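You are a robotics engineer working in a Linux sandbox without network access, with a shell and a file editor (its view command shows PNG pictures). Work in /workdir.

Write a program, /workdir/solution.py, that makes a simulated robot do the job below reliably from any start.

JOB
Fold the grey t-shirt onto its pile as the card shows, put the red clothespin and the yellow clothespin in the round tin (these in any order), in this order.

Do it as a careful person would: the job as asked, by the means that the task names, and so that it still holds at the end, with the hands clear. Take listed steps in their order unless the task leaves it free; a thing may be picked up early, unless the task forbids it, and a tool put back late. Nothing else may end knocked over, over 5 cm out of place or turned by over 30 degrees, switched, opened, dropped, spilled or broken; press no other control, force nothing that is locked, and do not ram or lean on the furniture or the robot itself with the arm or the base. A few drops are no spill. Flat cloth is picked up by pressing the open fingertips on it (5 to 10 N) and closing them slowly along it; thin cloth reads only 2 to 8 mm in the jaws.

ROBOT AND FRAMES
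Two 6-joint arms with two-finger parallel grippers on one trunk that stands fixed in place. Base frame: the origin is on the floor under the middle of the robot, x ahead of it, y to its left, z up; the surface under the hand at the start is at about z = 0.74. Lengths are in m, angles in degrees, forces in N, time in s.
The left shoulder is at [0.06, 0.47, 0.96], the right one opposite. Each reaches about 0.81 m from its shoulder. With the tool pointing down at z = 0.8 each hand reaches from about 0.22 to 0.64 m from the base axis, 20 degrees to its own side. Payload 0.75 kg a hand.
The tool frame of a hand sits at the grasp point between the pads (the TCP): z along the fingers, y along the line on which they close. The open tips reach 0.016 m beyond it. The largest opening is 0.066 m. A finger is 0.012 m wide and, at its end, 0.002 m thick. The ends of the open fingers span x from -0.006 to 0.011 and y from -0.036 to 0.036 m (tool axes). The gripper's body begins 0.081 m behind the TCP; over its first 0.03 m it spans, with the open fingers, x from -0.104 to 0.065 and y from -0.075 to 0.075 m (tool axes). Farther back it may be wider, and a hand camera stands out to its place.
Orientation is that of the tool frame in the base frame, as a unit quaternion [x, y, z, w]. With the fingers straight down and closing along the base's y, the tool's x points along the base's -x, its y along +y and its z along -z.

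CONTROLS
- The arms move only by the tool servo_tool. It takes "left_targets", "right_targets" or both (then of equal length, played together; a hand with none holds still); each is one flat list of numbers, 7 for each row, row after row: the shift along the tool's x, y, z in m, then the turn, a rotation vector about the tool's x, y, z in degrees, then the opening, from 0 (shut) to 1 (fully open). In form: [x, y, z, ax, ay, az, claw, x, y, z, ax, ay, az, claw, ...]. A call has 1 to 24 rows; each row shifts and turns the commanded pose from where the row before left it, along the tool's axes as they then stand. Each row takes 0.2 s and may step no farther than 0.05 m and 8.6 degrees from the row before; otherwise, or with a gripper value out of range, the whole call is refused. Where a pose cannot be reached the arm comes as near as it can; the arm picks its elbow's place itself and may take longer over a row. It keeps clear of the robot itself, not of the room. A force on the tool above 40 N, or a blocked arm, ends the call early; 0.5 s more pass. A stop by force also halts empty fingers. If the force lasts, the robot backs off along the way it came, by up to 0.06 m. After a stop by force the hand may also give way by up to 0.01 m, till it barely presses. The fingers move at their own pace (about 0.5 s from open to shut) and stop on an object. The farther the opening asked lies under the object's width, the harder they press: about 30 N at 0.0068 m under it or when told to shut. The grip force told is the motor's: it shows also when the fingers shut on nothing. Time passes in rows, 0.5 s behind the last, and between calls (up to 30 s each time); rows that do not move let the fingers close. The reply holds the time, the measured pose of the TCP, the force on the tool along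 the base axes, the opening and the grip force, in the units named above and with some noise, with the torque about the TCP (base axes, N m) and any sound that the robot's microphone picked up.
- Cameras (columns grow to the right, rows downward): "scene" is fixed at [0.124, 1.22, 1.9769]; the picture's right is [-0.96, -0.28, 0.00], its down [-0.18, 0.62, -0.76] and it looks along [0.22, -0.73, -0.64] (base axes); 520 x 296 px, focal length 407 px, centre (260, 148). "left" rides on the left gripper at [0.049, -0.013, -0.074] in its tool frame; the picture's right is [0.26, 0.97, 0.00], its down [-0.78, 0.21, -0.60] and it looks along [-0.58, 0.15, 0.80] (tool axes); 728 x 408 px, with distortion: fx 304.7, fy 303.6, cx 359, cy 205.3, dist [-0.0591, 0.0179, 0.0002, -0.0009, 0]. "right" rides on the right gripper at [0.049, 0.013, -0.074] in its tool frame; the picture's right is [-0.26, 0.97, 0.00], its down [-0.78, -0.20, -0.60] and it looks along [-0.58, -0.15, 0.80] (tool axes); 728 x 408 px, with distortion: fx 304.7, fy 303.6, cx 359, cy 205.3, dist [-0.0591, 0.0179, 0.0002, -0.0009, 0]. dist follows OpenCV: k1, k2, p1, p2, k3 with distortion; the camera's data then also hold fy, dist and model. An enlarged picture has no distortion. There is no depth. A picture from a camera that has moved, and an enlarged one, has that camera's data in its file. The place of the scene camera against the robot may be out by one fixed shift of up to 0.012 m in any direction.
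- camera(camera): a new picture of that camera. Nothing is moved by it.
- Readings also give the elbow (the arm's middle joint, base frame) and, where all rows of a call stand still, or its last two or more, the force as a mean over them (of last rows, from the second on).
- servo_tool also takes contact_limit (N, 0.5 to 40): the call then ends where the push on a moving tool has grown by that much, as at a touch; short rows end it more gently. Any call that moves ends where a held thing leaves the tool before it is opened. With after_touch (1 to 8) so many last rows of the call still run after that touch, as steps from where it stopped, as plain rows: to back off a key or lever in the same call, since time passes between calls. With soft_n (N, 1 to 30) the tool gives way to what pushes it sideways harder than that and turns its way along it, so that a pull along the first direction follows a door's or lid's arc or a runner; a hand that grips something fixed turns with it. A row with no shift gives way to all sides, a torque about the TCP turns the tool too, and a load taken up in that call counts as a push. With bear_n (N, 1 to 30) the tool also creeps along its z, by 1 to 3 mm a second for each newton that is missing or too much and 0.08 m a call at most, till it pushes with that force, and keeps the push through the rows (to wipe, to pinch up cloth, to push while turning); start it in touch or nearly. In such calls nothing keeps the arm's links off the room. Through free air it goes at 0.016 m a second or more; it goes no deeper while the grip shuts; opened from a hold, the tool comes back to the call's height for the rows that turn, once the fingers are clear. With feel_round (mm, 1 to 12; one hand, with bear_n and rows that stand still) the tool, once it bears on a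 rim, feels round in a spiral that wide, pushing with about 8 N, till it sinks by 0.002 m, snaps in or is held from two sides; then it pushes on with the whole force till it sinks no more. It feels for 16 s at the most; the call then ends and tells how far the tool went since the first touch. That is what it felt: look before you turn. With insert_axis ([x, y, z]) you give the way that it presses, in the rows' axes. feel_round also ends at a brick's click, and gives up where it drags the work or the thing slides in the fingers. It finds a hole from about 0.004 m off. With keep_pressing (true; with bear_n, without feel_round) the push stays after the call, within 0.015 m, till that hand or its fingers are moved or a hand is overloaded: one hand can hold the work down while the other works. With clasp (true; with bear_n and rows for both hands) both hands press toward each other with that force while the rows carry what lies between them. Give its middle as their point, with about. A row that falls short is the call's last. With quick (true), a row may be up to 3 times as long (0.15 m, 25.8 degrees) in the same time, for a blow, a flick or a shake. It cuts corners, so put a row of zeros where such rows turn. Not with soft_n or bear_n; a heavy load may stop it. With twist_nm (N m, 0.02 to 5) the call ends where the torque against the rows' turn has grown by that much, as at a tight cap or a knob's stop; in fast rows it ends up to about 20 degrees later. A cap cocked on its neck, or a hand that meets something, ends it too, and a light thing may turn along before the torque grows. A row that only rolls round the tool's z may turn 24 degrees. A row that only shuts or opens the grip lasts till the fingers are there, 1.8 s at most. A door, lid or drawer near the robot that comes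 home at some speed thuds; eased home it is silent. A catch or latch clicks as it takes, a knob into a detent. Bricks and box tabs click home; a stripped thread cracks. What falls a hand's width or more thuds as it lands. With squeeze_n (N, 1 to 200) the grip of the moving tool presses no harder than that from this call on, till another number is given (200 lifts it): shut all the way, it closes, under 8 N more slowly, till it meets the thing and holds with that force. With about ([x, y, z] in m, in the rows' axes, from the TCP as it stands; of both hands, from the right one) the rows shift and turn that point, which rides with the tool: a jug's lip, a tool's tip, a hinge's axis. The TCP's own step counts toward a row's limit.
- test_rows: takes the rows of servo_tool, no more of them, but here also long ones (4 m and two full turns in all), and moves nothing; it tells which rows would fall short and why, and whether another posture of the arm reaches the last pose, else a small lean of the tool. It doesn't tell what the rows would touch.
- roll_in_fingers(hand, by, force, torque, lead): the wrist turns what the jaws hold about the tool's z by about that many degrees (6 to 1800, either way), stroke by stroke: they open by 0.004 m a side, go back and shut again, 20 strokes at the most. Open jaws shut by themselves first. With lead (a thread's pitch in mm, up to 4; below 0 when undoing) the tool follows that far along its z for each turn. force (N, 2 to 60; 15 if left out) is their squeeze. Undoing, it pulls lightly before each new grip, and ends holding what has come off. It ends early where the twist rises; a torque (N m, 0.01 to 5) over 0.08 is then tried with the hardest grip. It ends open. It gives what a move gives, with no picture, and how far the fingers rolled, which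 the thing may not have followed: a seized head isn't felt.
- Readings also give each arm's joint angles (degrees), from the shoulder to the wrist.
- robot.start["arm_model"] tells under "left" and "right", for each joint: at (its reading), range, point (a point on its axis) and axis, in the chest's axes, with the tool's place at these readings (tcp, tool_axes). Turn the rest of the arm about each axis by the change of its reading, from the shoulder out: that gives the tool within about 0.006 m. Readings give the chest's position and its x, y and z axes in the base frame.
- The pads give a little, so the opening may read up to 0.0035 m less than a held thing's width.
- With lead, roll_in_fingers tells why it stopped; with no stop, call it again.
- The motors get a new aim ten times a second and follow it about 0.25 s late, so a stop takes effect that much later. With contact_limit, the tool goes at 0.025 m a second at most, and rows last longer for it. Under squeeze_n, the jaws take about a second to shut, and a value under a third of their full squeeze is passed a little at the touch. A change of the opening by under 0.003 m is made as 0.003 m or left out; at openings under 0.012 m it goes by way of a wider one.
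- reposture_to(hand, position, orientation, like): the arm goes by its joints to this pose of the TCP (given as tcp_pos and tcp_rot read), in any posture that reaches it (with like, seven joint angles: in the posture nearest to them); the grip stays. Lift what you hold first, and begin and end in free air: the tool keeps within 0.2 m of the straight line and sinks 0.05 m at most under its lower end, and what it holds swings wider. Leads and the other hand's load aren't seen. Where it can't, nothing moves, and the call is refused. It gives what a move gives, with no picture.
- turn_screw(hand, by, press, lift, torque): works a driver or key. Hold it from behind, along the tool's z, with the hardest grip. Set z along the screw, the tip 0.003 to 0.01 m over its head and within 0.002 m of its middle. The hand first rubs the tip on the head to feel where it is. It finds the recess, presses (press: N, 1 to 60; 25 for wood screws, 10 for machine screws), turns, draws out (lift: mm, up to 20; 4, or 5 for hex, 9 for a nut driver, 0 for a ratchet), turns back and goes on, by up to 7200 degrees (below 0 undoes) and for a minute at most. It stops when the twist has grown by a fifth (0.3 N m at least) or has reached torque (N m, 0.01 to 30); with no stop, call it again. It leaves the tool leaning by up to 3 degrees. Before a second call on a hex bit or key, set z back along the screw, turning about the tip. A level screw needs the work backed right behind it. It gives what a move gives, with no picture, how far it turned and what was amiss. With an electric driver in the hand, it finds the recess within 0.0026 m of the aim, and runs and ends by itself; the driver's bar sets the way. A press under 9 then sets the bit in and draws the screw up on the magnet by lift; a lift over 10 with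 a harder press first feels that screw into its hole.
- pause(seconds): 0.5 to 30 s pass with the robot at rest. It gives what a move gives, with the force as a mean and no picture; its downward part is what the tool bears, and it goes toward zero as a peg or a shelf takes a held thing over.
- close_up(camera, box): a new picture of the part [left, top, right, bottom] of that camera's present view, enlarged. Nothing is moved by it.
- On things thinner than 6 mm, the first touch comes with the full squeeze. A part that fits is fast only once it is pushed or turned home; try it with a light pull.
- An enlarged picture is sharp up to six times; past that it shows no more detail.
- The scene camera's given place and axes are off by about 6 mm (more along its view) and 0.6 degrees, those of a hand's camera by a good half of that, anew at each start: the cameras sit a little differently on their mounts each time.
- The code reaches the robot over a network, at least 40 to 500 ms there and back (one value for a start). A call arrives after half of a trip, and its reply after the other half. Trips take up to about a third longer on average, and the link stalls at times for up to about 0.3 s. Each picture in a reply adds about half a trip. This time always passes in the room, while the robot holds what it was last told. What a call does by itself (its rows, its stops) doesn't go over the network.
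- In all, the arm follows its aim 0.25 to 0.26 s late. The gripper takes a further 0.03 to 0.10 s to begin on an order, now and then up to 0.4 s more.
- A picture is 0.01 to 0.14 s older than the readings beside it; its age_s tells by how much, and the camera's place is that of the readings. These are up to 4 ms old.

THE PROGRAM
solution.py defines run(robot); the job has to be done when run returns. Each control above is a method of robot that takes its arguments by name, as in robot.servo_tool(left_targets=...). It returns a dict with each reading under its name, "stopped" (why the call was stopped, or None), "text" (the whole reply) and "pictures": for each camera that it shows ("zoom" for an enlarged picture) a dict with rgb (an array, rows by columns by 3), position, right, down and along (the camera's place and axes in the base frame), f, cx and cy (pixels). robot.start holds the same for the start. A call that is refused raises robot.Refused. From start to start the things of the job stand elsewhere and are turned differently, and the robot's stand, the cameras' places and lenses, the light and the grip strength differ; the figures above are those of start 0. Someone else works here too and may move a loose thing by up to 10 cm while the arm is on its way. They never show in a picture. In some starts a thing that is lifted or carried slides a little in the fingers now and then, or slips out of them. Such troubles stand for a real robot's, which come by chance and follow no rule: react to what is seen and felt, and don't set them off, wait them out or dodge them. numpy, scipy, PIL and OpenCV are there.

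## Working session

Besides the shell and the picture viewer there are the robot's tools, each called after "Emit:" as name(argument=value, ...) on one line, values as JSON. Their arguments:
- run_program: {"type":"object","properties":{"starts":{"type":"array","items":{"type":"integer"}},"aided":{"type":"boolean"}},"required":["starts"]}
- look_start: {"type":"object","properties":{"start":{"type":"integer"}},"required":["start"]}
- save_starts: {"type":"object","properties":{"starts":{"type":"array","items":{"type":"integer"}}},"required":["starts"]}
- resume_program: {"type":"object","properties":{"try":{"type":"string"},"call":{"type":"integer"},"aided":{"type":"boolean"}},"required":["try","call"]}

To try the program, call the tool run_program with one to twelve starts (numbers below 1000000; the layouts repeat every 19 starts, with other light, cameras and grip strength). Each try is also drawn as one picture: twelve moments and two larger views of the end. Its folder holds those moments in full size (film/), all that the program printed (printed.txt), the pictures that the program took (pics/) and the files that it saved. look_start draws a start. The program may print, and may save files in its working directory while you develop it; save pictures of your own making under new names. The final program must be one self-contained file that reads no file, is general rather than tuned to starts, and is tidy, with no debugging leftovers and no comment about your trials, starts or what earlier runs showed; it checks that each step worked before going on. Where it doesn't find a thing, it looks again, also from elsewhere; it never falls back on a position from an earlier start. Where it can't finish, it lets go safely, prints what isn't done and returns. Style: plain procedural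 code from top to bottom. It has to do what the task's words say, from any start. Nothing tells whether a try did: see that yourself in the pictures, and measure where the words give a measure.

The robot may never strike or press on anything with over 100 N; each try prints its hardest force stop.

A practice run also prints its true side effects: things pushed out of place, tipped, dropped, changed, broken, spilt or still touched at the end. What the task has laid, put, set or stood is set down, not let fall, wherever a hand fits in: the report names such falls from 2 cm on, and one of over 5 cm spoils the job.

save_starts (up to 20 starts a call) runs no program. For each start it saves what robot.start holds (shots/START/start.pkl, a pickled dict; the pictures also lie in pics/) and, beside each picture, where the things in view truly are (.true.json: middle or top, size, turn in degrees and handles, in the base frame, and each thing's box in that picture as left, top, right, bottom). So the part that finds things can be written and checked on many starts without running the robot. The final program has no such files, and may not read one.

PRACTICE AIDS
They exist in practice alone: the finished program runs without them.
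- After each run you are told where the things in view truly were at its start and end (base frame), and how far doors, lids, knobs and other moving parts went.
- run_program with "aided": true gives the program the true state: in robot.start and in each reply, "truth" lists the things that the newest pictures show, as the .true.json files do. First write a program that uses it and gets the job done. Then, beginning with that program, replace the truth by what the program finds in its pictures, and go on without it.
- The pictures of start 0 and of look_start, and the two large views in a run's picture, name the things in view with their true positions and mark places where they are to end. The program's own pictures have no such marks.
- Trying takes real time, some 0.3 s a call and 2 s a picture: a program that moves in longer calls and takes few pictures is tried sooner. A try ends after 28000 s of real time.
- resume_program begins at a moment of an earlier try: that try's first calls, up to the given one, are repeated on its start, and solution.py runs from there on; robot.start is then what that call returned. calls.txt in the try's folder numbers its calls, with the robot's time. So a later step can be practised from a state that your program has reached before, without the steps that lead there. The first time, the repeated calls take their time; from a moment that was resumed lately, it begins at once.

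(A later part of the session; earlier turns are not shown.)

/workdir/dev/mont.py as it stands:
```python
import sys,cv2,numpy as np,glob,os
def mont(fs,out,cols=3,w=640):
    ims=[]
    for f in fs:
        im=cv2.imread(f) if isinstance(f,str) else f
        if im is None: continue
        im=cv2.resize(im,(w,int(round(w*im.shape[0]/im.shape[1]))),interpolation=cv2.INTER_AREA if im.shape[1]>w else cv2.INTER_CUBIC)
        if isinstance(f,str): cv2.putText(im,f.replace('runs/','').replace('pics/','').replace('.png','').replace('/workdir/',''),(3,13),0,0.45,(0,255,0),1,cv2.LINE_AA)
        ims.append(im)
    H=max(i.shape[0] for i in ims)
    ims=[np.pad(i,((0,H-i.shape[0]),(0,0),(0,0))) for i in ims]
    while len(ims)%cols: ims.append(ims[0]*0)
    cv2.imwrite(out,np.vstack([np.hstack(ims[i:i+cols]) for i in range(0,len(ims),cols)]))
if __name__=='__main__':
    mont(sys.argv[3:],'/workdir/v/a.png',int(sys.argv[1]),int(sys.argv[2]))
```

```bash
cd /workdir; cat dev/flow.py; cat dev/wrap.py; cat dev/dbg.py; cat dev/var1.py; cat dev/bx.sh dev/xv.sh dev/x_deep.py
```

```text
import sys,re
run=sys.argv[1]
for k in sys.argv[2].split(','):
    out=[]
    for l in open(f'/workdir/runs/{run}_start{k}/notes.txt'):
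        m=re.match(r'#(\d+) t=\d+ real=(\d+) (.*)',l)
        if not m: continue
        n,r,t=m.groups()
        if t.startswith('> ') and t.split()[1].strip(',') in('take_from_heap','take_corner','turn_over','fold_far_side','fold_hem','put_on_pile','take_off_pile'): out.append(f"{t.split()[1].strip(',').replace('take_','').replace('fold_','')}@{r}")
        elif t.startswith('< far_corner'): out.append(re.search(r"\((None|'[a-z ]+')",t)[1])
        elif t.startswith('STOP'): out.append(f'STOP#{n}')
        elif t.startswith('stroke '): out.append('w')
        elif t.startswith('< fold_shirt'): out.append(f'done@{r}')
        elif t.startswith('pinch') and "'op', 0.0," in t: out.append('miss')
        elif 'Traceback' in t: out.append('EXC')
    print(k,' '.join(out),'end',r)
# ---- development wrappers
LIMIT = 4800
_call2 = call
def call(name, **a):
    if time.time() - T0 > LIMIT and not S.get("over"):
        S["over"] = 1; raise RuntimeError("time")
    return _call2(name, **a)
def tr(tag=""):
    t = [t for t in S.get("truth") or [] if t["name"] == "grey t-shirt"]
    if t: note(tag, {k: v for k, v in t[0].items() if k not in ("name", "box")})
def snap(tag, centre=(0.45, 0.0, 0.85), r=0.42):
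    c = S["robot"].start["pictures"].get("scene") or S.get("scene")
    if c is None: c = call("camera", camera="scene")["pictures"]["scene"]
    S["scene"] = c
    d = (vec(*centre) - c["position"]) @ np.array([c["right"], c["down"], c["along"]]).T
    u, v, s = c["cx"] + c["f"] * d[0] / d[2], c["cy"] + c["f"] * d[1] / d[2], c["f"] * r / d[2]
    H, W = c["rgb"].shape[:2]
    box = [int(max(u - s, 0)), int(max(v - 0.75 * s, 0)), int(min(u + s, W)), int(min(v + 0.75 * s, H))]
    try:
        im = call("close_up", camera="scene", box=box)["pictures"]["zoom"]["rgb"]
        cv2.imwrite(f"{len(LOG):03d}_{tag}.jpg", im[..., ::-1])
    except S["robot"].Refused as e: note("snap refused", e)
def state(): return {k: v for k, v in S.items() if k not in ("robot", "reply", "scene")}
_find_shirt = find_shirt
def find_shirt(views, *a, **k):
    if "things" in S: keep("see", (views, state())); tr("see")
    if S.get("snaps") == 2 and len(views) == 2: snap("flat", (0.42, 0.02, 0.75), 0.26)
    return _find_shirt(views, *a, **k)
def logged(name, show=lambda r: r, after=None):
    f = globals()[name]
    def g(*a, **k):
        note(">", name)
        r = f(*a, **k)
        note("<", name, show(r))
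        if after: after()
        return r
    globals()[name] = g
_fit = fit_pattern
def fit_pattern(*a):
    f = _fit(*a)
    note("fit", round(heading(f["up"])), f["hem"], "gap", round(f["gap"], 4), "edge", round(f["edge"], 2), "print", round(area(a[0]["print"]), 4))
    return f
_try = try_pinch
def try_pinch(grips, *a):
    t = time.time(); _try(grips, *a)
    note("pinch", a, "real", round(time.time() - t), [(h, g[0], round(S["closing"].get(h, 0)), "lean", round(np.degrees(np.arccos(min(1, -where(h)[1][2, 2])))), "op", opening(h), S["reply"][h + "_grasp_force"], "tips", fingertips(*where(h))) for h, g in grips.items()])
_move = move
def move(*way, **k):
    ok = _move(*way, **k)
    if k: return ok
    held = [h for h in HANDS if holds(h) and h in S["closing"] and S.get("snaps")]
    if held and any(h in w for w in way for h in held) and max(height(h) for h in held) > 0.15:
        p = np.mean([fingertips(*where(h)) for h in held], axis=0)
        snap("hang", (p[0], p[1], (p[2] + TABLE) / 2), 0.42 if len(held) > 1 else 0.28)
    return ok
_let_go = let_go
def let_go(*hands):
    if hands and S.get("snaps") == 2 and holds(*hands):
        p = np.mean([fingertips(*where(h)) for h in hands], axis=0); snap("release", p + (0.04, 0, 0), 0.3)
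        note("release at", [fingertips(*where(h)) for h in hands], [opening(h) for h in hands])
    _let_go(*hands)
def setsnaps(n): return lambda: S.update(snaps=n)
for n in ("take_from_heap", "take_corner", "take_tail", "open_out", "near_fold", "fold_far_side", "fold_hem", "bring", "put_in_tin", "is_in_tin", "fold_shirt"): logged(n)
logged("box_of", lambda b: "L %.3f W %.3f F %.2f" % (b["length"], b["width"], b["full"]))
_pile_views = pile_views
def pile_views():
    S["snaps"] = 0
    views = _pile_views()
    keep("zoom", ([{k: v for k, v in view.items() if k != "clear"} for view in views], state())); tr("pile")
    return views
_see_on_pile = see_on_pile
def see_on_pile():
    look = _see_on_pile()
    note("faults", "level %.3f" % look["level"], look["front"], [(k if isinstance(k, str) else " ".join(map(str, k)), round(float(v[0]), 2)) for k, v in sorted(faults(look).items(), key=lambda kv: -kv[1][0])[:4]])
    return look
_stroke = stroke
def stroke(*a):
    note("stroke", vec(*a[0], *a[1], *a[2][0], *a[2][1])); return _stroke(*a)
_smooth = smooth_on_pile
def smooth_on_pile(look):
    r = _smooth(look); snap("pile", at(S["pile"]["middle"], 0.78), 0.2); return r
logged("measure_bare_pile", lambda r: (S["misplaced"], S["pile"]["middle"]), after=lambda: S.update(snaps=2))
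logged("take_off_pile", after=lambda: S.update(taken=1))
_worst = worst_fault
def worst_fault(look):
    r = _worst(look); note("worst", r)
    return 2.0 if startno() in REDO and not S.get("taken") else r
_open_out = open_out
def open_out(shirt):
    if S.get("taken") and startno() in REDO:
        snap("pile", at(S["pile"]["middle"], 0.78), 0.3); raise RuntimeError("enough")
    return _open_out(shirt)
logged("put_on_pile")
logged("far_corner", lambda r: (r[0], r[1]["gap"]))
logged("clear_work_area", lambda r: S["things"], after=setsnaps(1))
_near = turn_over
def turn_over(*a):
    S["snaps"] = 2; note("> turn_over, face up", S["face up"]); r = _near(*a); note("< turn_over", r); return r
_lay = lay
def lay(*a):
    r = _lay(*a); note("lay", a, r, "apart %.3f" % hands_apart(), [(opening(h), S["reply"][h + "_force"]) for h in HANDS]); return r
_run = run
def run(robot):
    try:
        _run(robot)
    except Exception:
        import traceback
        note(traceback.format_exc()); print("EXC")
    finally:
        dump()
# ---- development only
import os, pickle, time, json
_call = call
LOG = []
T0 = time.time()
def call(name, **arguments):
    t = time.time()
    reply = _call(name, **arguments)
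    LOG.append((name, arguments, {k: v for k, v in reply.items() if k != "pictures"}, time.time() - t))
    if reply.get("truth"): S["truth"] = reply["truth"]
    if reply.get("stopped") or "out of reach" in reply.get("text", ""):
        note("STOP", name, reply.get("stopped"), reply["text"][:160].replace("\n", " "), reply["text"][-200:].replace("\n", " "))
    return reply
def note(*a):
    with np.printoptions(precision=4, suppress=True, linewidth=200), open("notes.txt", "a") as f:
        print(f"#{len(LOG)} t={S['reply']['t']:.0f} real={time.time()-T0:.0f}", *a, file=f)
def keep(name, obj):
    pickle.dump(obj, open(f"{len(LOG):03d}_{name}.pkl", "wb"))
def startno():
    import re
    return int(re.search(r"start(\d+)", os.getcwd()).group(1))
def thing(name, truth=None):
    for t in truth or S["truth"]:
        if t["name"] == name: return t
def dump():
    pickle.dump(LOG, open("log.pkl", "wb"))
REDO = ()
#!/bin/bash
cd /workdir; dev/build.sh src/[a-g]_*.py dev/dbg.py dev/wrap.py dev/var1.py dev/states.py dev/res.py "$@"
#!/bin/bash
cd /workdir; d=$(ls -d runs/* | tail -1); date; grep -v "^ \|see {\|box_of\|measure_bare" $d/notes.txt | cut -c1-230
r=${d:5:3}; k=${d##*start}; python dev/wipes.py $r $k all 4 both 2>/dev/null && cp v/a.png v/w.png
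python dev/mont.py 3 520 $(ls $d/*.jpg | grep -v flat); python -c "import cv2,numpy as np; cv2.imwrite(\"v/a.png\",np.vstack([cv2.imread(\"v/a.png\"),cv2.imread(\"v/w.png\")]))"
def experiment():
    shirt = see_shirt(*HANDS, thick=True); box = box_of(shirt["mask"])
    measure_bare_pile()
    up, fold = box["up"], end_of(shirt["mask"], box, -1)
    points = GRID[shirt["mask"]] - fold
    fold = fold + across(up) * (np.percentile(points[np.abs(points @ up - 0.05) < 0.025] @ across(up), (1, 99)).mean() - X.get("far", 0))
    inset = X.get("inset", 0.05)
    if not pinch({"right": (fold + inset * up, heading(up), 0)}, width=1.0, floor=0.003, thickness=0.0055): return
    hang = box["length"] - 0.01 - inset
    move({"right": held_at("right", fold + (inset + 0.3 * hang) * up, 0.7 * hang), "step": 0.035},
         {"right": held_at("right", fold + (inset + 0.4 * hang) * up, hang + 0.1), "step": 0.035})
    S["closing"]["right"] += wrap(heading(-S["pile"]["collar"]) - heading(up))
    far_edge, release = box["length"] / 2 - 0.012, X.get("release", 0.05)
    move(over_pile(far_edge + 0.025, hang + 0.05), {"rows": 3})
    heights, spans = hang * vec(0.1, 0.4, 0.67, 0.89, 1.0), hang * vec(0.97, 0.81, 0.55, 0.2, 0.0)
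    move(*[over_pile(far_edge + 0.025 * (above - release) / (hang - release) - np.interp(above, heights, spans), above)
           for above in (*heights[:0:-1], release)])
    let_go("right")
    look = see_on_pile()
    heights = cv2.morphologyEx(look["heights"], cv2.MORPH_OPEN, disc(0.008)) * look["mask"]
    raised = blobs((heights > look["level"] + 0.01) & (ALONG < 0.02))[0]
    edge = np.percentile(ALONG[raised & (np.abs(SIDEWAYS) < 0.03)], 95)
    note("edge", edge, area(raised))
    stroke(vec(0, edge + 0.02), vec(0, -0.085), ((look["level"] - 0.003, 0.0), (look["level"] - 0.003, 0.0)))
```

```bash
cd /workdir; python dev/flow.py 019 $(ls -d runs/019_* | sed 's/.*start//' | paste -sd,); cat dev/seq.py; ls runs/019_start27 | head -100
```

```text
19 from_heap@160 'hem' turn_over@1433 far_side@1717 hem@1877 put_on_pile@2094 w w w w w w w w w off_pile@2756 from_heap@2999 STOP#251 'hem' corner@3646 'own sleeve' 'other sleeve' corner@4702 EXC end 4806
20 from_heap@240 'other sleeve' STOP#118 from_heap@1500 'other sleeve' STOP#157 turn_over@2503 turn_over@2847 STOP#182 far_side@3046 hem@3128 STOP#204 put_on_pile@3310 STOP#222 w w w w w w w off_pile@3983 EXC end 4232
21 from_heap@239 'hem' turn_over@1604 far_side@1862 hem@2030 put_on_pile@2361 w w w w w w done@3013 end 3181
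24 from_heap@202 'hem' corner@1664 'other sleeve' turn_over@2427 far_side@2617 STOP#165 hem@2783 put_on_pile@2933 w w w w w w w w w w w w w off_pile@3685 from_heap@3886 'hem' turn_over@4662 EXC end 4807
25 from_heap@167 'hem' turn_over@1359 STOP#108 far_side@1634 hem@1851 put_on_pile@2040 STOP#144 w w w w w w w done@2844 end 2946
27 STOP#39 from_heap@187 'hem' corner@1396 'other sleeve' STOP#129 turn_over@2307 corner@2507 STOP#160 'other sleeve' corner@3195 STOP#190 'other sleeve' corner@3772 'hem' corner@4436 STOP#256 EXC end 4803
28 from_heap@158 'hem' turn_over@1221 STOP#106 far_side@1517 hem@1671 put_on_pile@1944 w w w w w w w done@2636 end 2790
32 from_heap@195 STOP#94 'hem' turn_over@1308 far_side@1657 STOP#129 hem@1818 put_on_pile@2056 STOP#154 w w w w w w done@2780 end 2926
33 from_heap@176 'hem' turn_over@1230 STOP#106 far_side@1540 hem@1693 put_on_pile@2016 w w w w w w done@2591 end 2751
34 from_heap@160 'hem' turn_over@1138 far_side@1534 hem@1720 put_on_pile@1944 w w w w w w off_pile@2563 EXC end 2906
35 from_heap@172 'hem' turn_over@1155 STOP#106 far_side@1568 hem@1710 STOP#127 put_on_pile@1977 w w w w w w w w w w w w off_pile@2938 from_heap@3153 STOP#286 None 'other sleeve' turn_over@4245 turn_over@4382 STOP#343 far_side@4513 hem@4665 EXC end 4802
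37 from_heap@202 STOP#86 'hem' corner@1502 'other sleeve' corner@2334 'other sleeve' turn_over@3338 far_side@3526 hem@3672 put_on_pile@3951 w w w w w w w w w w w w EXC end 4800
"""seq.py run starts [w] [first] [count]: all 'see' charts of runs, one row a start"""
import sys; sys.path.insert(0,'/workdir/dev')
from sheet import *
run,ks=sys.argv[1],sys.argv[2].split(','); w=int(sys.argv[3]) if len(sys.argv)>3 else 240
a=int(sys.argv[4]) if len(sys.argv)>4 else 1; n=int(sys.argv[5]) if len(sys.argv)>5 else 8
ims=[]
for k in ks:
    fs=sorted(glob.glob(f'/workdir/runs/{run}_start{k}/*_see.pkl'))
    for i in range(a,a+n):
        im=tile(run,k,'see',i,box=(.17,.75,-.34,.38))
        if i<len(fs): cv2.putText(im,'#'+os.path.basename(fs[i])[:3],(3,40),0,0.7,(0,0,255),2)
        ims.append(im)
mont(ims,'/workdir/v/a.png',int(sys.argv[6]) if len(sys.argv)>6 else n,w)
030_see.pkl
072_see.pkl
079_see.pkl
085_hang.jpg
087_see.pkl
090_hang.jpg
092_hang.jpg
096_see.pkl
101_hang.jpg
107_see.pkl
112_hang.jpg
114_see.pkl
117_hang.jpg
119_hang.jpg
123_see.pkl
127_see.pkl
132_hang.jpg
138_see.pkl
143_hang.jpg
145_release.jpg
149_see.pkl
150_flat.jpg
155_hang.jpg
157_see.pkl
161_hang.jpg
163_hang.jpg
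165_hang.jpg
167_release.jpg
170_see.pkl
171_release.jpg
175_see.pkl
176_flat.jpg
180_hang.jpg
182_release.jpg
187_see.pkl
188_flat.jpg
194_hang.jpg
196_see.pkl
199_hang.jpg
201_hang.jpg
203_release.jpg
206_see.pkl
207_release.jpg
211_see.pkl
212_flat.jpg
216_hang.jpg
218_release.jpg
223_see.pkl
224_flat.jpg
229_hang.jpg
231_see.pkl
234_hang.jpg
236_hang.jpg
238_release.jpg
241_see.pkl
246_hang.jpg
248_release.jpg
252_see.pkl
253_flat.jpg
260_hang.jpg
262_see.pkl
265_hang.jpg
267_hang.jpg
269_release.jpg
calls.txt
film
film.png
log.pkl
notes.txt
pics
printed.txt
solution.py
```

```bash
cd /workdir; cat dev/res.py; cat dev/mkres.py; head -c 600 dev/states.py; cat dev/fk3.py
```

```text
def restore(robot):
    import zlib, base64
    key = min([k for k in STATES if k[0] == startno()], key=lambda k: abs(k[1] - robot.start["t"]))
    S.clear(); S.update(pickle.loads(zlib.decompress(base64.b64decode(STATES[key])))); S.update(robot=robot, reply=robot.start)
    note("restored", key, os.getcwd(), time.strftime("%H:%M:%S"))
def runno():
    return int(os.path.basename(os.getcwd())[:3])
def run(robot):
    try:
        restore(robot); experiment()
    except Exception:
        import traceback
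        note(traceback.format_exc()); print("EXC")
    finally:
        note("end", time.strftime("%H:%M:%S")); dump()
"""mkres.py run:start:call ... -> dev/states.py (state of the program at the look that ends with that call)"""
import sys,pickle,zlib,base64
out={}
for a in sys.argv[1:]:
    r,k,c=a.split(':'); views,st=pickle.load(open(f'/workdir/runs/{r}_start{k}/{int(c):03d}_see.pkl','rb'))
    st.pop('truth',None)
    t=float([l for l in open(f'/workdir/runs/{r}_start{k}/calls.txt')][int(c)-1].split()[1])
    out[int(k),t]=base64.b64encode(zlib.compress(pickle.dumps(st)))
open('/workdir/dev/states.py','w').write('STATES = '+repr(out)+'\n')
print({k:len(v) for k,v in out.items()})
STATES = {(35, 301.9): b'eJzt1Q2Q3HV9x/FsckkgQQbFKlQxkSJGx0TR+kCRLpJKxCOxZka0xRYvycFmenkwuZvKWJWiSUg9LcofLdQWRypoqVRFW7TQ9WnEaS0KPlCUorEYFWtLxVrRCr3cJaCQ52T3t//7vF4zMrkke7f7/X/e8fy+S/pmTBn3umreaN/6wdXD1fivhgbPGa5GH7N6ZNXa8xacvXzNusEFq0aGhlcOrFs3cF41etjZ6waXr1m9fnjdyPLh6uJqdPr436xGZ65eMfFXLq76p2yoFjaWVZuqpdW8/kb/tA1Va+bo9BXD560d3PaSqec8r9p84cSfThttPL9asmTJi+8fM/6f/inD1bLNC4+aOf+7X/7Rk29qfnTKYx83Z+3nm5duHbnrK1/4n2Y19setGa1Dt/2U1uwHfkb/tI1V68jNC1905XHTD7vskVvbr/7vV55979at7RecdPePBp5/fftJVy56xJITb29feuLI7x19/JbmedObV9x26HfaL33EzSeeNvCt5oJDzvr0j99/e/vvV73z3gU/+HZ728/ZOPb51q08tzVc7eQnbhj/eUdV85/ziv7step=[0]
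def shirt_of(mask,pr=False):
    return {'mask':mask,'print':mask if pr else mask&False,'chart':{'seen':np.ones_like(mask)}}
def pat(collar,hem,x0): return sol.patch(sol.on_pattern({'hem':np.array(hem),'up':sol.toward(collar)},sol.PATTERN))&(sol.GRID[...,0]>x0)
def see_shirt(*hands,thick=False):
    sol.move({h: sol.posture(h, sol.OVERVIEW) for h in hands}, {"rows": 1})
    e,m=S['spot']; xc=e+.092; P=lambda *p:sol.patch(np.array(p))
    if sys._getframe(1).f_code.co_name=='take_from_heap': return shirt_of(P((.38,.09),(.5,-.2),(.55,0)))
    seq=[lambda:shirt_of(S['heap']),lambda:shirt_of(P((.4,-.01),(.5,.3),(.35,.3))),
         lambda:shirt_of(pat(130,(e+.14,m-.23),e),True),
         lambda:shirt_of(pat(97,(e+.15,m-.21),e),True),lambda:shirt_of(pat(90,(xc,m-.226),xc-.104)),
         lambda:shirt_of(pat(90,(xc,m-.226),xc-.104)&(sol.GRID[...,0]<xc+.104)),
         lambda:shirt_of(P((xc-.1,m-.22),(xc+.1,m-.22),(xc+.1,m+.03),(xc-.1,m+.03)))]
    step[0]+=1; return seq[step[0]-1]()
sol.see_shirt=see_shirt
sol.snap=lambda *a:None
sol.opening=lambda h:min(f.op[h],0.066) if f.op[h]>0 else 0.008
sol.is_in_tin=lambda p:True

RR=pickle.load(open('/workdir/dev/reliefs.pkl','rb')); cnt=[0]
def relief(views):
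    cnt[0]+=1; return RR[0] if cnt[0]==1 else RR[1+(cnt[0]-2)%7]
sol.relief=relief
```

```bash
cd /workdir; python dev/seq.py 019 27 300 1 20 5
```

```text
(no output)
```

View /workdir/v/a.png

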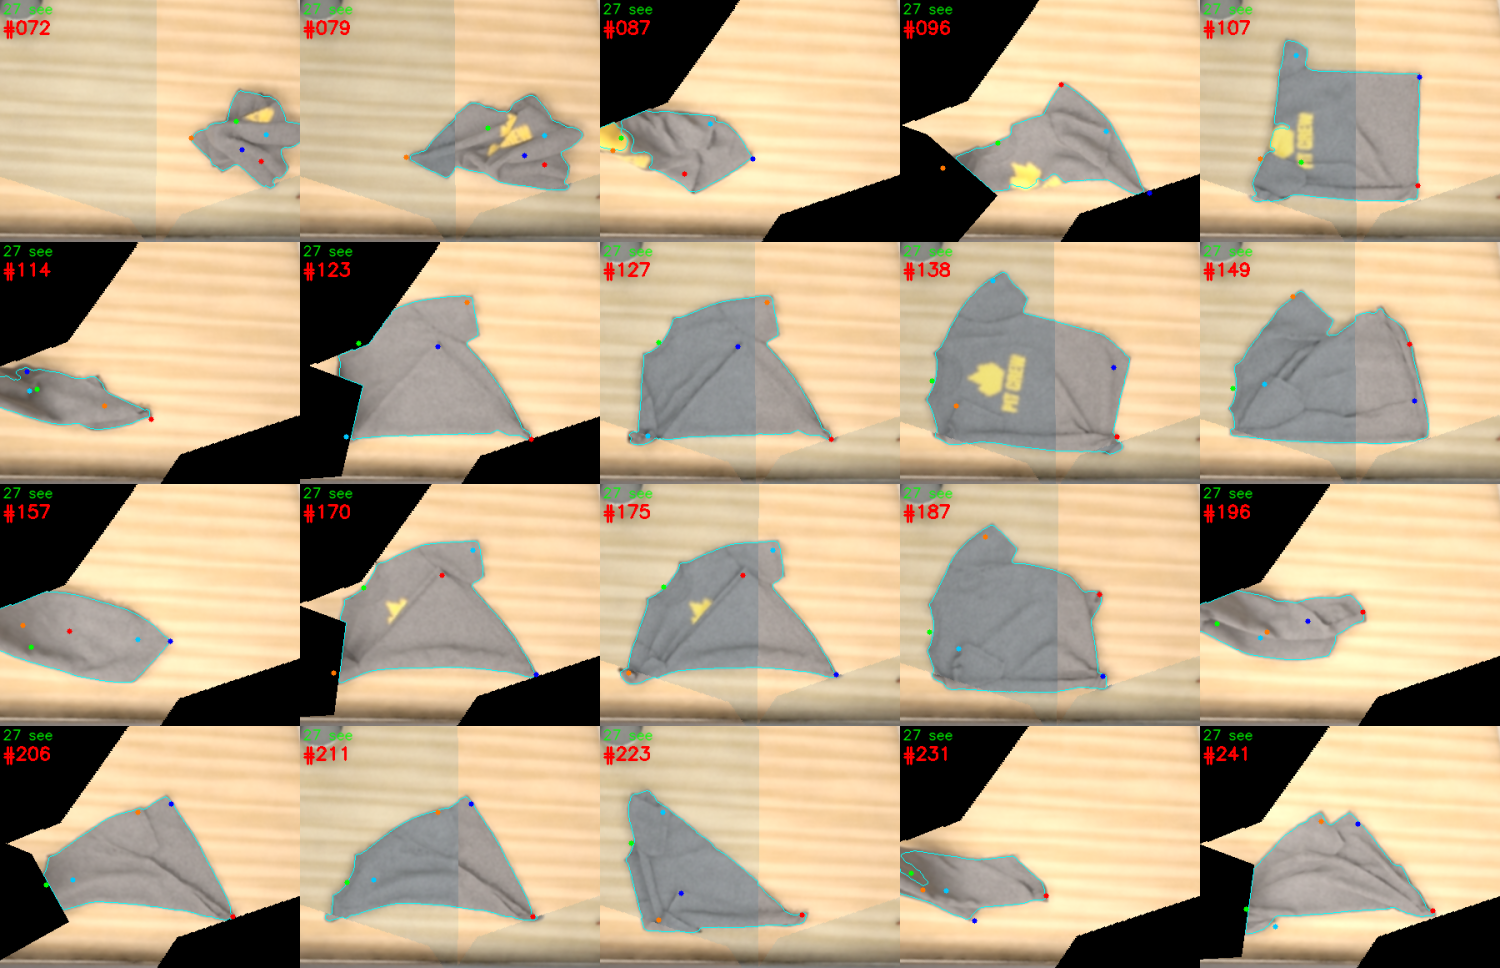

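```bash
cd /workdir; python dev/seq.py 019 24,37,20 250 2 12 6; cp v/a.png v/b.png; python dev/seq.py 019 19,35 250 8 18 6
```

```text
(no output)
```

View /workdir/v/b.png

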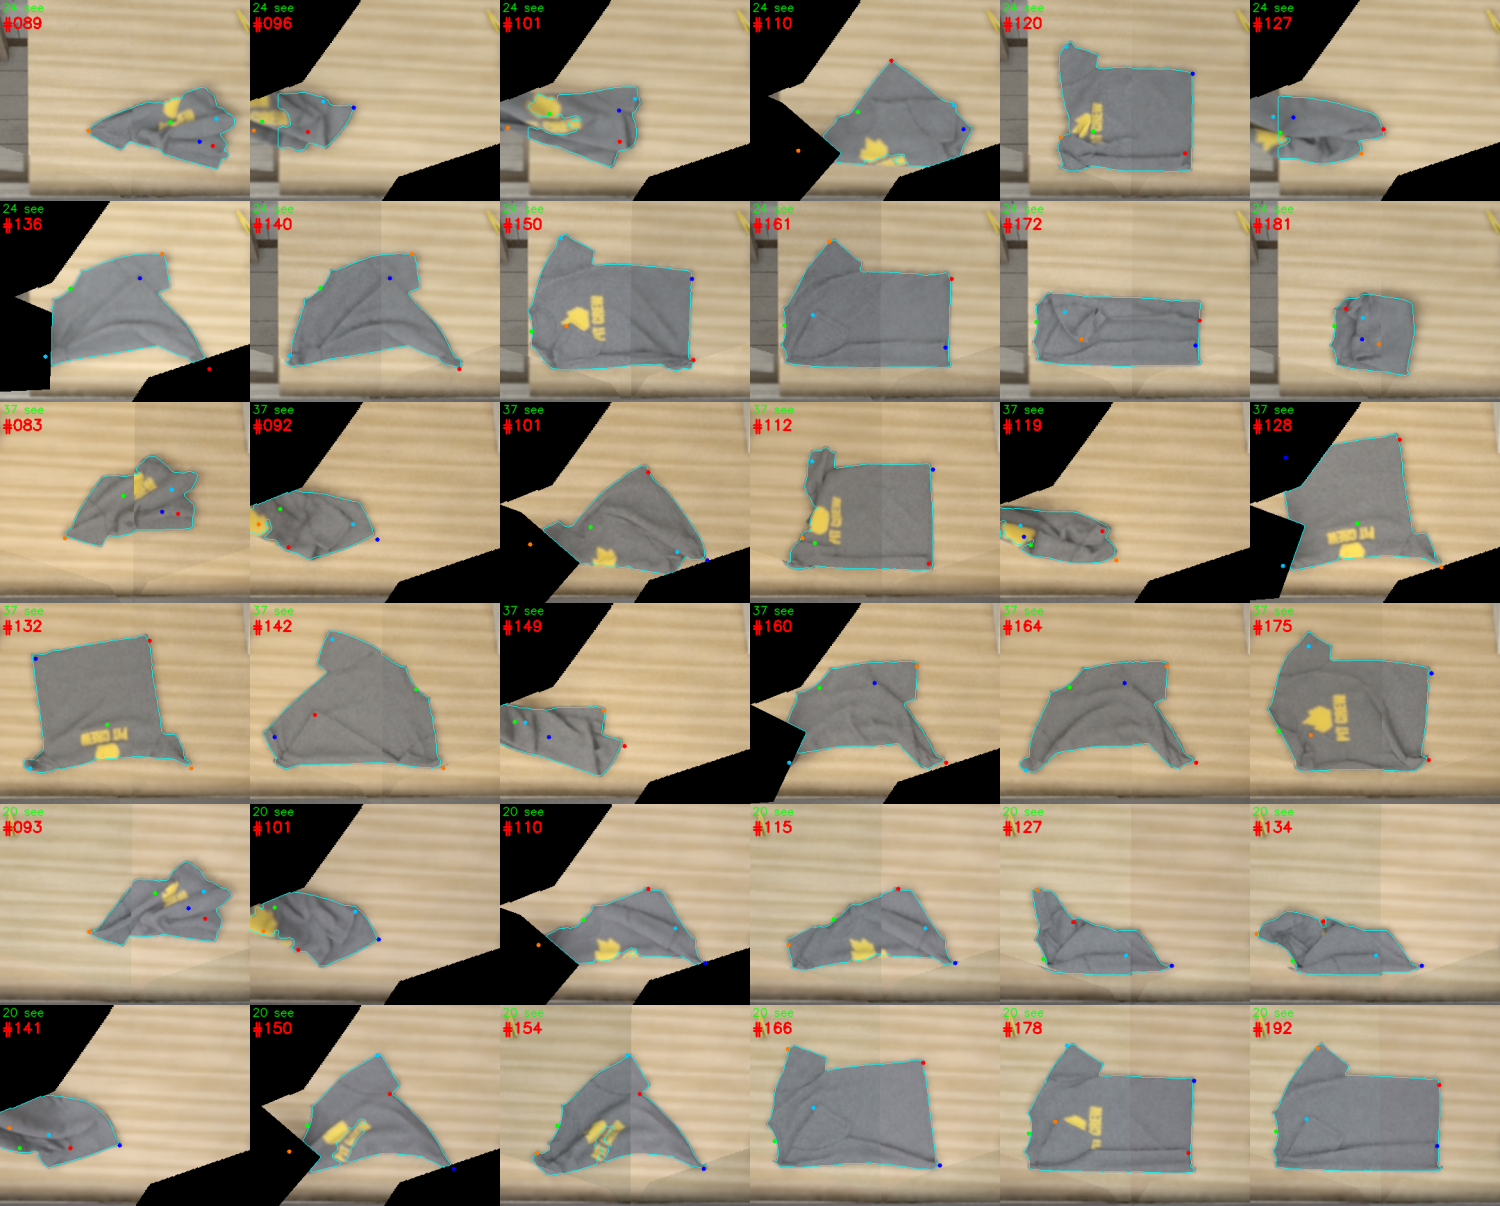

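View /workdir/v/a.png

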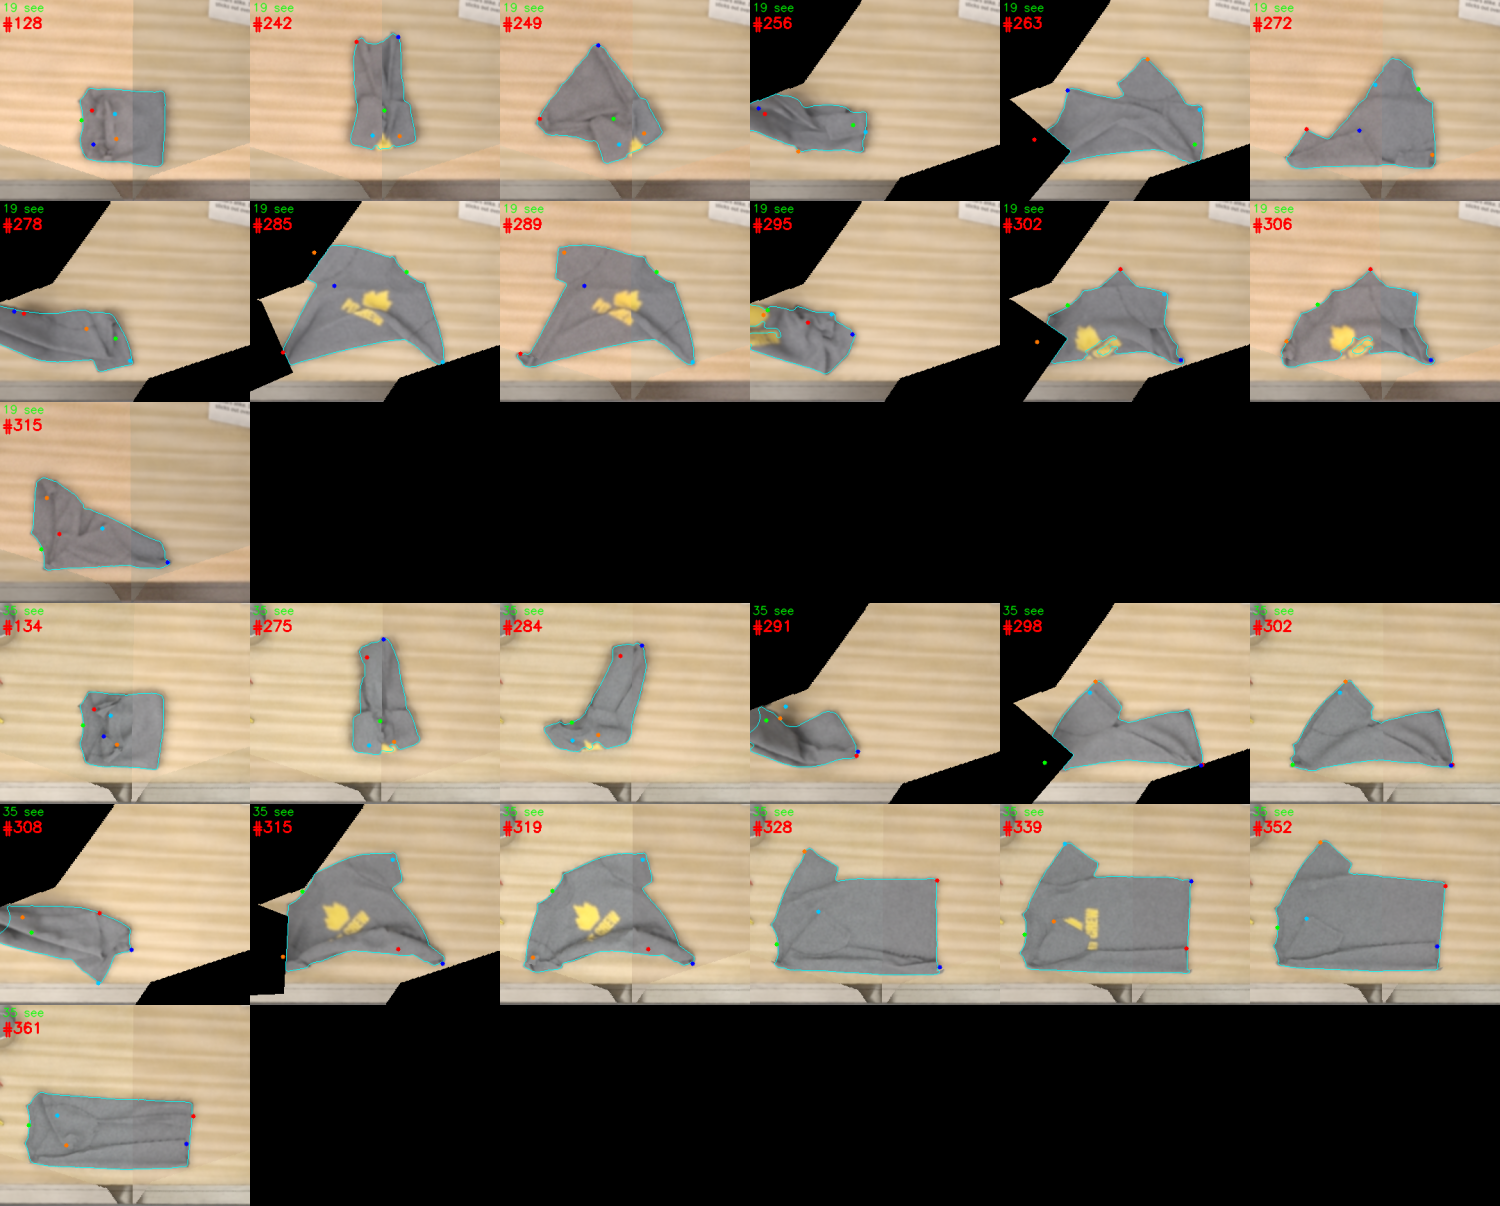

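```bash
cd /workdir; d=runs/019_start27; python dev/mont.py 4 400 $d/132_hang.jpg $d/143_hang.jpg $d/145_release.jpg $d/150_flat.jpg $d/176_flat.jpg $d/180_hang.jpg $d/182_release.jpg $d/188_flat.jpg $d/101_hang.jpg runs/019_start24/*_hang.jpg; grep -v "^ \|see {" $d/notes.txt | sed -n '/real=13[0-9][0-9]/,/real=33[0-9][0-9]/p' | cut -c1-260
```

```text
#102 t=213 real=1333 lay (0.3675300729811384, (0.27, 0.385), np.float64(0.06), True) True apart 0.363 [(0.0026, [1.7, -1.8, 4.3]), (0.0026, [1.1, 1.7, 3.9])]
#103 t=215 real=1375 < open_out None
#107 t=223 real=1396 > box_of
#107 t=223 real=1396 < box_of L 0.398 W 0.388 F 0.74
#107 t=223 real=1396 fit 94 [ 0.404  -0.2134] gap 0.0285 edge 0.92 print 0.0042
#107 t=223 real=1396 > open_out
#107 t=223 real=1396 > take_corner
#109 t=236 real=1554 pinch (0.6, 6.0, 0.0) real 157 [('left', array([0.6323, 0.1582]), 76, 'lean', 20, 'op', 0.0066, 5.4, 'tips', array([0.6295, 0.158 , 0.762 ]))]
#109 t=236 real=1554 < take_corner True
#109 t=236 real=1554 > take_tail
#117 t=261 real=1852 pinch (0.6, 6.0, 0.0) real 166 [('right', array([0.3357, 0.0417]), 170, 'lean', 2, 'op', 0.0032, 32.6, 'tips', array([0.3338, 0.0336, 0.7553]))]
#117 t=261 real=1852 < take_tail 0.42620070258448084
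#120 t=267 real=1926 lay (0.42620070258448084, (0.24, 0.31), np.float64(0.06)) True apart 0.421 [(0.0061, [1.5, -2.0, 3.6]), (0.0031, [1.9, 2.6, 2.0])]
#123 t=274 real=2009 > far_corner
#123 t=274 real=2009 fit 120 [ 0.499  -0.0672] gap 0.0117 edge 0.49 print 0.0
#123 t=274 real=2009 fit 42 [ 0.1771 -0.0699] gap 0.0021 edge 0.49 print 0.0
#123 t=274 real=2009 fit -30 [0.2288 0.311 ] gap 0.014 edge 0.49 print 0.0
#123 t=274 real=2009 < far_corner ('other sleeve', np.float64(0.0061113962434500195))
#129 t=287 real=2063 STOP servo_tool stopped in row 6 (right hand): the force on the tool passed its limit at 40 N (the readings are from after the stop); the commanded pose is now the measured one t: 287.3 left_tcp_pos: [0.5883, 0.061, 0.757] left_tcp_rot: [0
#130 t=293 real=2156 pinch (0.6, 6.0, 0.0) real 118 [('left', array([0.5919, 0.0546]), 63, 'lean', 30, 'op', 0.0041, 4.7, 'tips', array([0.5899, 0.054 , 0.7555])), ('right', array([ 0.2916, -0.1553]), 148, 'lean', 1, 'op', 0.0029, 33.3, 'tips', array([ 0.2891,
#133 t=301 real=2274 lay (0.392063616805715, (0.27, 0.385), np.float64(0.06), False) True apart 0.380 [(0.0041, [2.0, -1.5, 3.1]), (0.0027, [1.0, 2.0, 4.3])]
#134 t=303 real=2295 < open_out None
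#138 t=309 real=2307 > box_of
#138 t=309 real=2307 < box_of L 0.477 W 0.422 F 0.72
#138 t=309 real=2307 fit 78 [ 0.3442 -0.157 ] gap 0.0084 edge 0.8 print 0.0053
#138 t=309 real=2307 > turn_over, face up True
#141 t=325 real=2400 pinch (0.6, 6.0, 0.0) real 92 [('left', array([0.5474, 0.2324]), -11, 'lean', 1, 'op', 0.0027, 33.4, 'tips', array([0.5411, 0.2326, 0.7588])), ('right', array([ 0.4252, -0.1407]), 156, 'lean', 1, 'op', 0.0026, 32.8, 'tips', array([ 0.4206,
#144 t=332 real=2485 lay (0.42849231235043056, (0.27, 0.385), np.float64(0.06), False) True apart 0.421 [(0.0027, [2.7, -2.1, 4.8]), (0.0024, [1.4, 1.2, 3.6])]
#145 t=332 real=2487 release at [array([0.2918, 0.2707, 0.7617]), array([ 0.2892, -0.1504,  0.7608])] [0.0027, 0.0024]
#146 t=334 real=2498 < turn_over None
#150 t=339 real=2507 > box_of
#150 t=339 real=2507 < box_of L 0.480 W 0.360 F 0.75
#150 t=339 real=2507 fit 80 [ 0.3081 -0.1665] gap 0.0209 edge 0.77 print 0.0
#150 t=339 real=2507 > near_fold
#150 t=339 real=2507 < near_fold None
#150 t=339 real=2507 > open_out
#150 t=339 real=2507 > take_corner
#152 t=352 real=2587 pinch (0.6, 6.0, 0.0) real 79 [('left', array([0.608, 0.139]), 83, 'lean', 17, 'op', 0.0031, 33.2, 'tips', array([0.6033, 0.1428, 0.7587]))]
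#152 t=352 real=2587 < take_corner True
#152 t=352 real=2587 > take_tail
#160 t=372 real=2842 STOP servo_tool stopped in row 8 (right hand): the held thing left the tool; the commanded pose is now the measured one t: 371.8 left_tcp_pos: [0.3995, 0.3216, 1.0513] left_tcp_rot: [0.06, 0.998, 0.033, -0.012] left_force: [-0.7, 0.3, -1.1
#163 t=378 real=2897 pinch (0.6, 6.0, 0.0) real 176 [('right', array([ 0.3695, -0.006 ]), -179, 'lean', 3, 'op', 0.0027, 6.4, 'tips', array([ 0.3715, -0.0068,  0.7601]))]
#163 t=378 real=2897 < take_tail 0.462465701003637
#166 t=384 real=2950 lay (0.462465701003637, (0.24, 0.31), np.float64(0.06)) True apart 0.453 [(0.0026, [1.8, -0.4, 3.7]), (0.0026, [1.6, 1.0, 3.7])]
#167 t=384 real=2951 release at [array([ 0.288 , -0.1671,  0.76  ])] [0.0026]
#170 t=392 real=3006 > far_corner
#170 t=392 real=3006 fit 120 [ 0.491  -0.0672] gap 0.0193 edge 0.5 print 0.0004
#170 t=392 real=3006 fit 45 [ 0.1814 -0.1026] gap 0.0035 edge 0.5 print 0.0004
#170 t=392 real=3006 fit -51 [0.2113 0.3107] gap 0.0207 edge 0.5 print 0.0004
#170 t=392 real=3006 < far_corner ('other sleeve', np.float64(0.00644533073910585))
#171 t=392 real=3009 release at [array([0.2861, 0.2871, 0.759 ])] [0.0026]
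#178 t=411 real=3110 pinch (0.6, 6.0, 0.0) real 80 [('left', array([0.5859, 0.0406]), 63, 'lean', 29, 'op', 0.0036, 33.1, 'tips', array([0.5812, 0.0431, 0.757 ])), ('right', array([ 0.3016, -0.1693]), 148, 'lean', 1, 'op', 0.0031, 32.8, 'tips', array([ 0.2983,
#181 t=419 real=3168 lay (0.37857394209937434, (0.27, 0.385), np.float64(0.06), False) True apart 0.368 [(0.0036, [1.9, -2.7, 3.9]), (0.0031, [2.0, 1.9, 3.6])]
#182 t=419 real=3169 release at [array([0.2853, 0.2457, 0.7594]), array([ 0.2889, -0.1223,  0.7632])] [0.0036, 0.0031]
#183 t=421 real=3182 < open_out None
#188 t=427 real=3195 > box_of
#188 t=427 real=3195 < box_of L 0.430 W 0.400 F 0.72
#188 t=427 real=3195 fit 78 [ 0.3162 -0.137 ] gap 0.0212 edge 0.73 print 0.0
#188 t=427 real=3195 > open_out
#188 t=427 real=3195 > take_corner
#190 t=435 real=3209 STOP servo_tool stopped in row 5 (left hand): the force on the tool passed its limit at 48 N (the readings are from after the stop); the commanded pose is now the measured one t: 434.6 left_tcp_pos: [0.2914, 0.2882, 0.7576] left_tcp_rot: [
#191 t=436 real=3218 pinch (0.6, 6.0, 0.0) real 23 [('left', array([0.2985, 0.2827]), 28, 'lean', 1, 'op', 0.0032, 32.8, 'tips', array([0.2954, 0.2862, 0.7649]))]
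#191 t=436 real=3218 < take_corner True
#191 t=436 real=3218 > take_tail
#199 t=459 real=3393 pinch (0.6, 6.0, 0.0) real 97 [('right', array([0.433 , 0.0061]), 156, 'lean', 6, 'op', 0.0026, 33.2, 'tips', array([0.4352, 0.0069, 0.7769]))]
```

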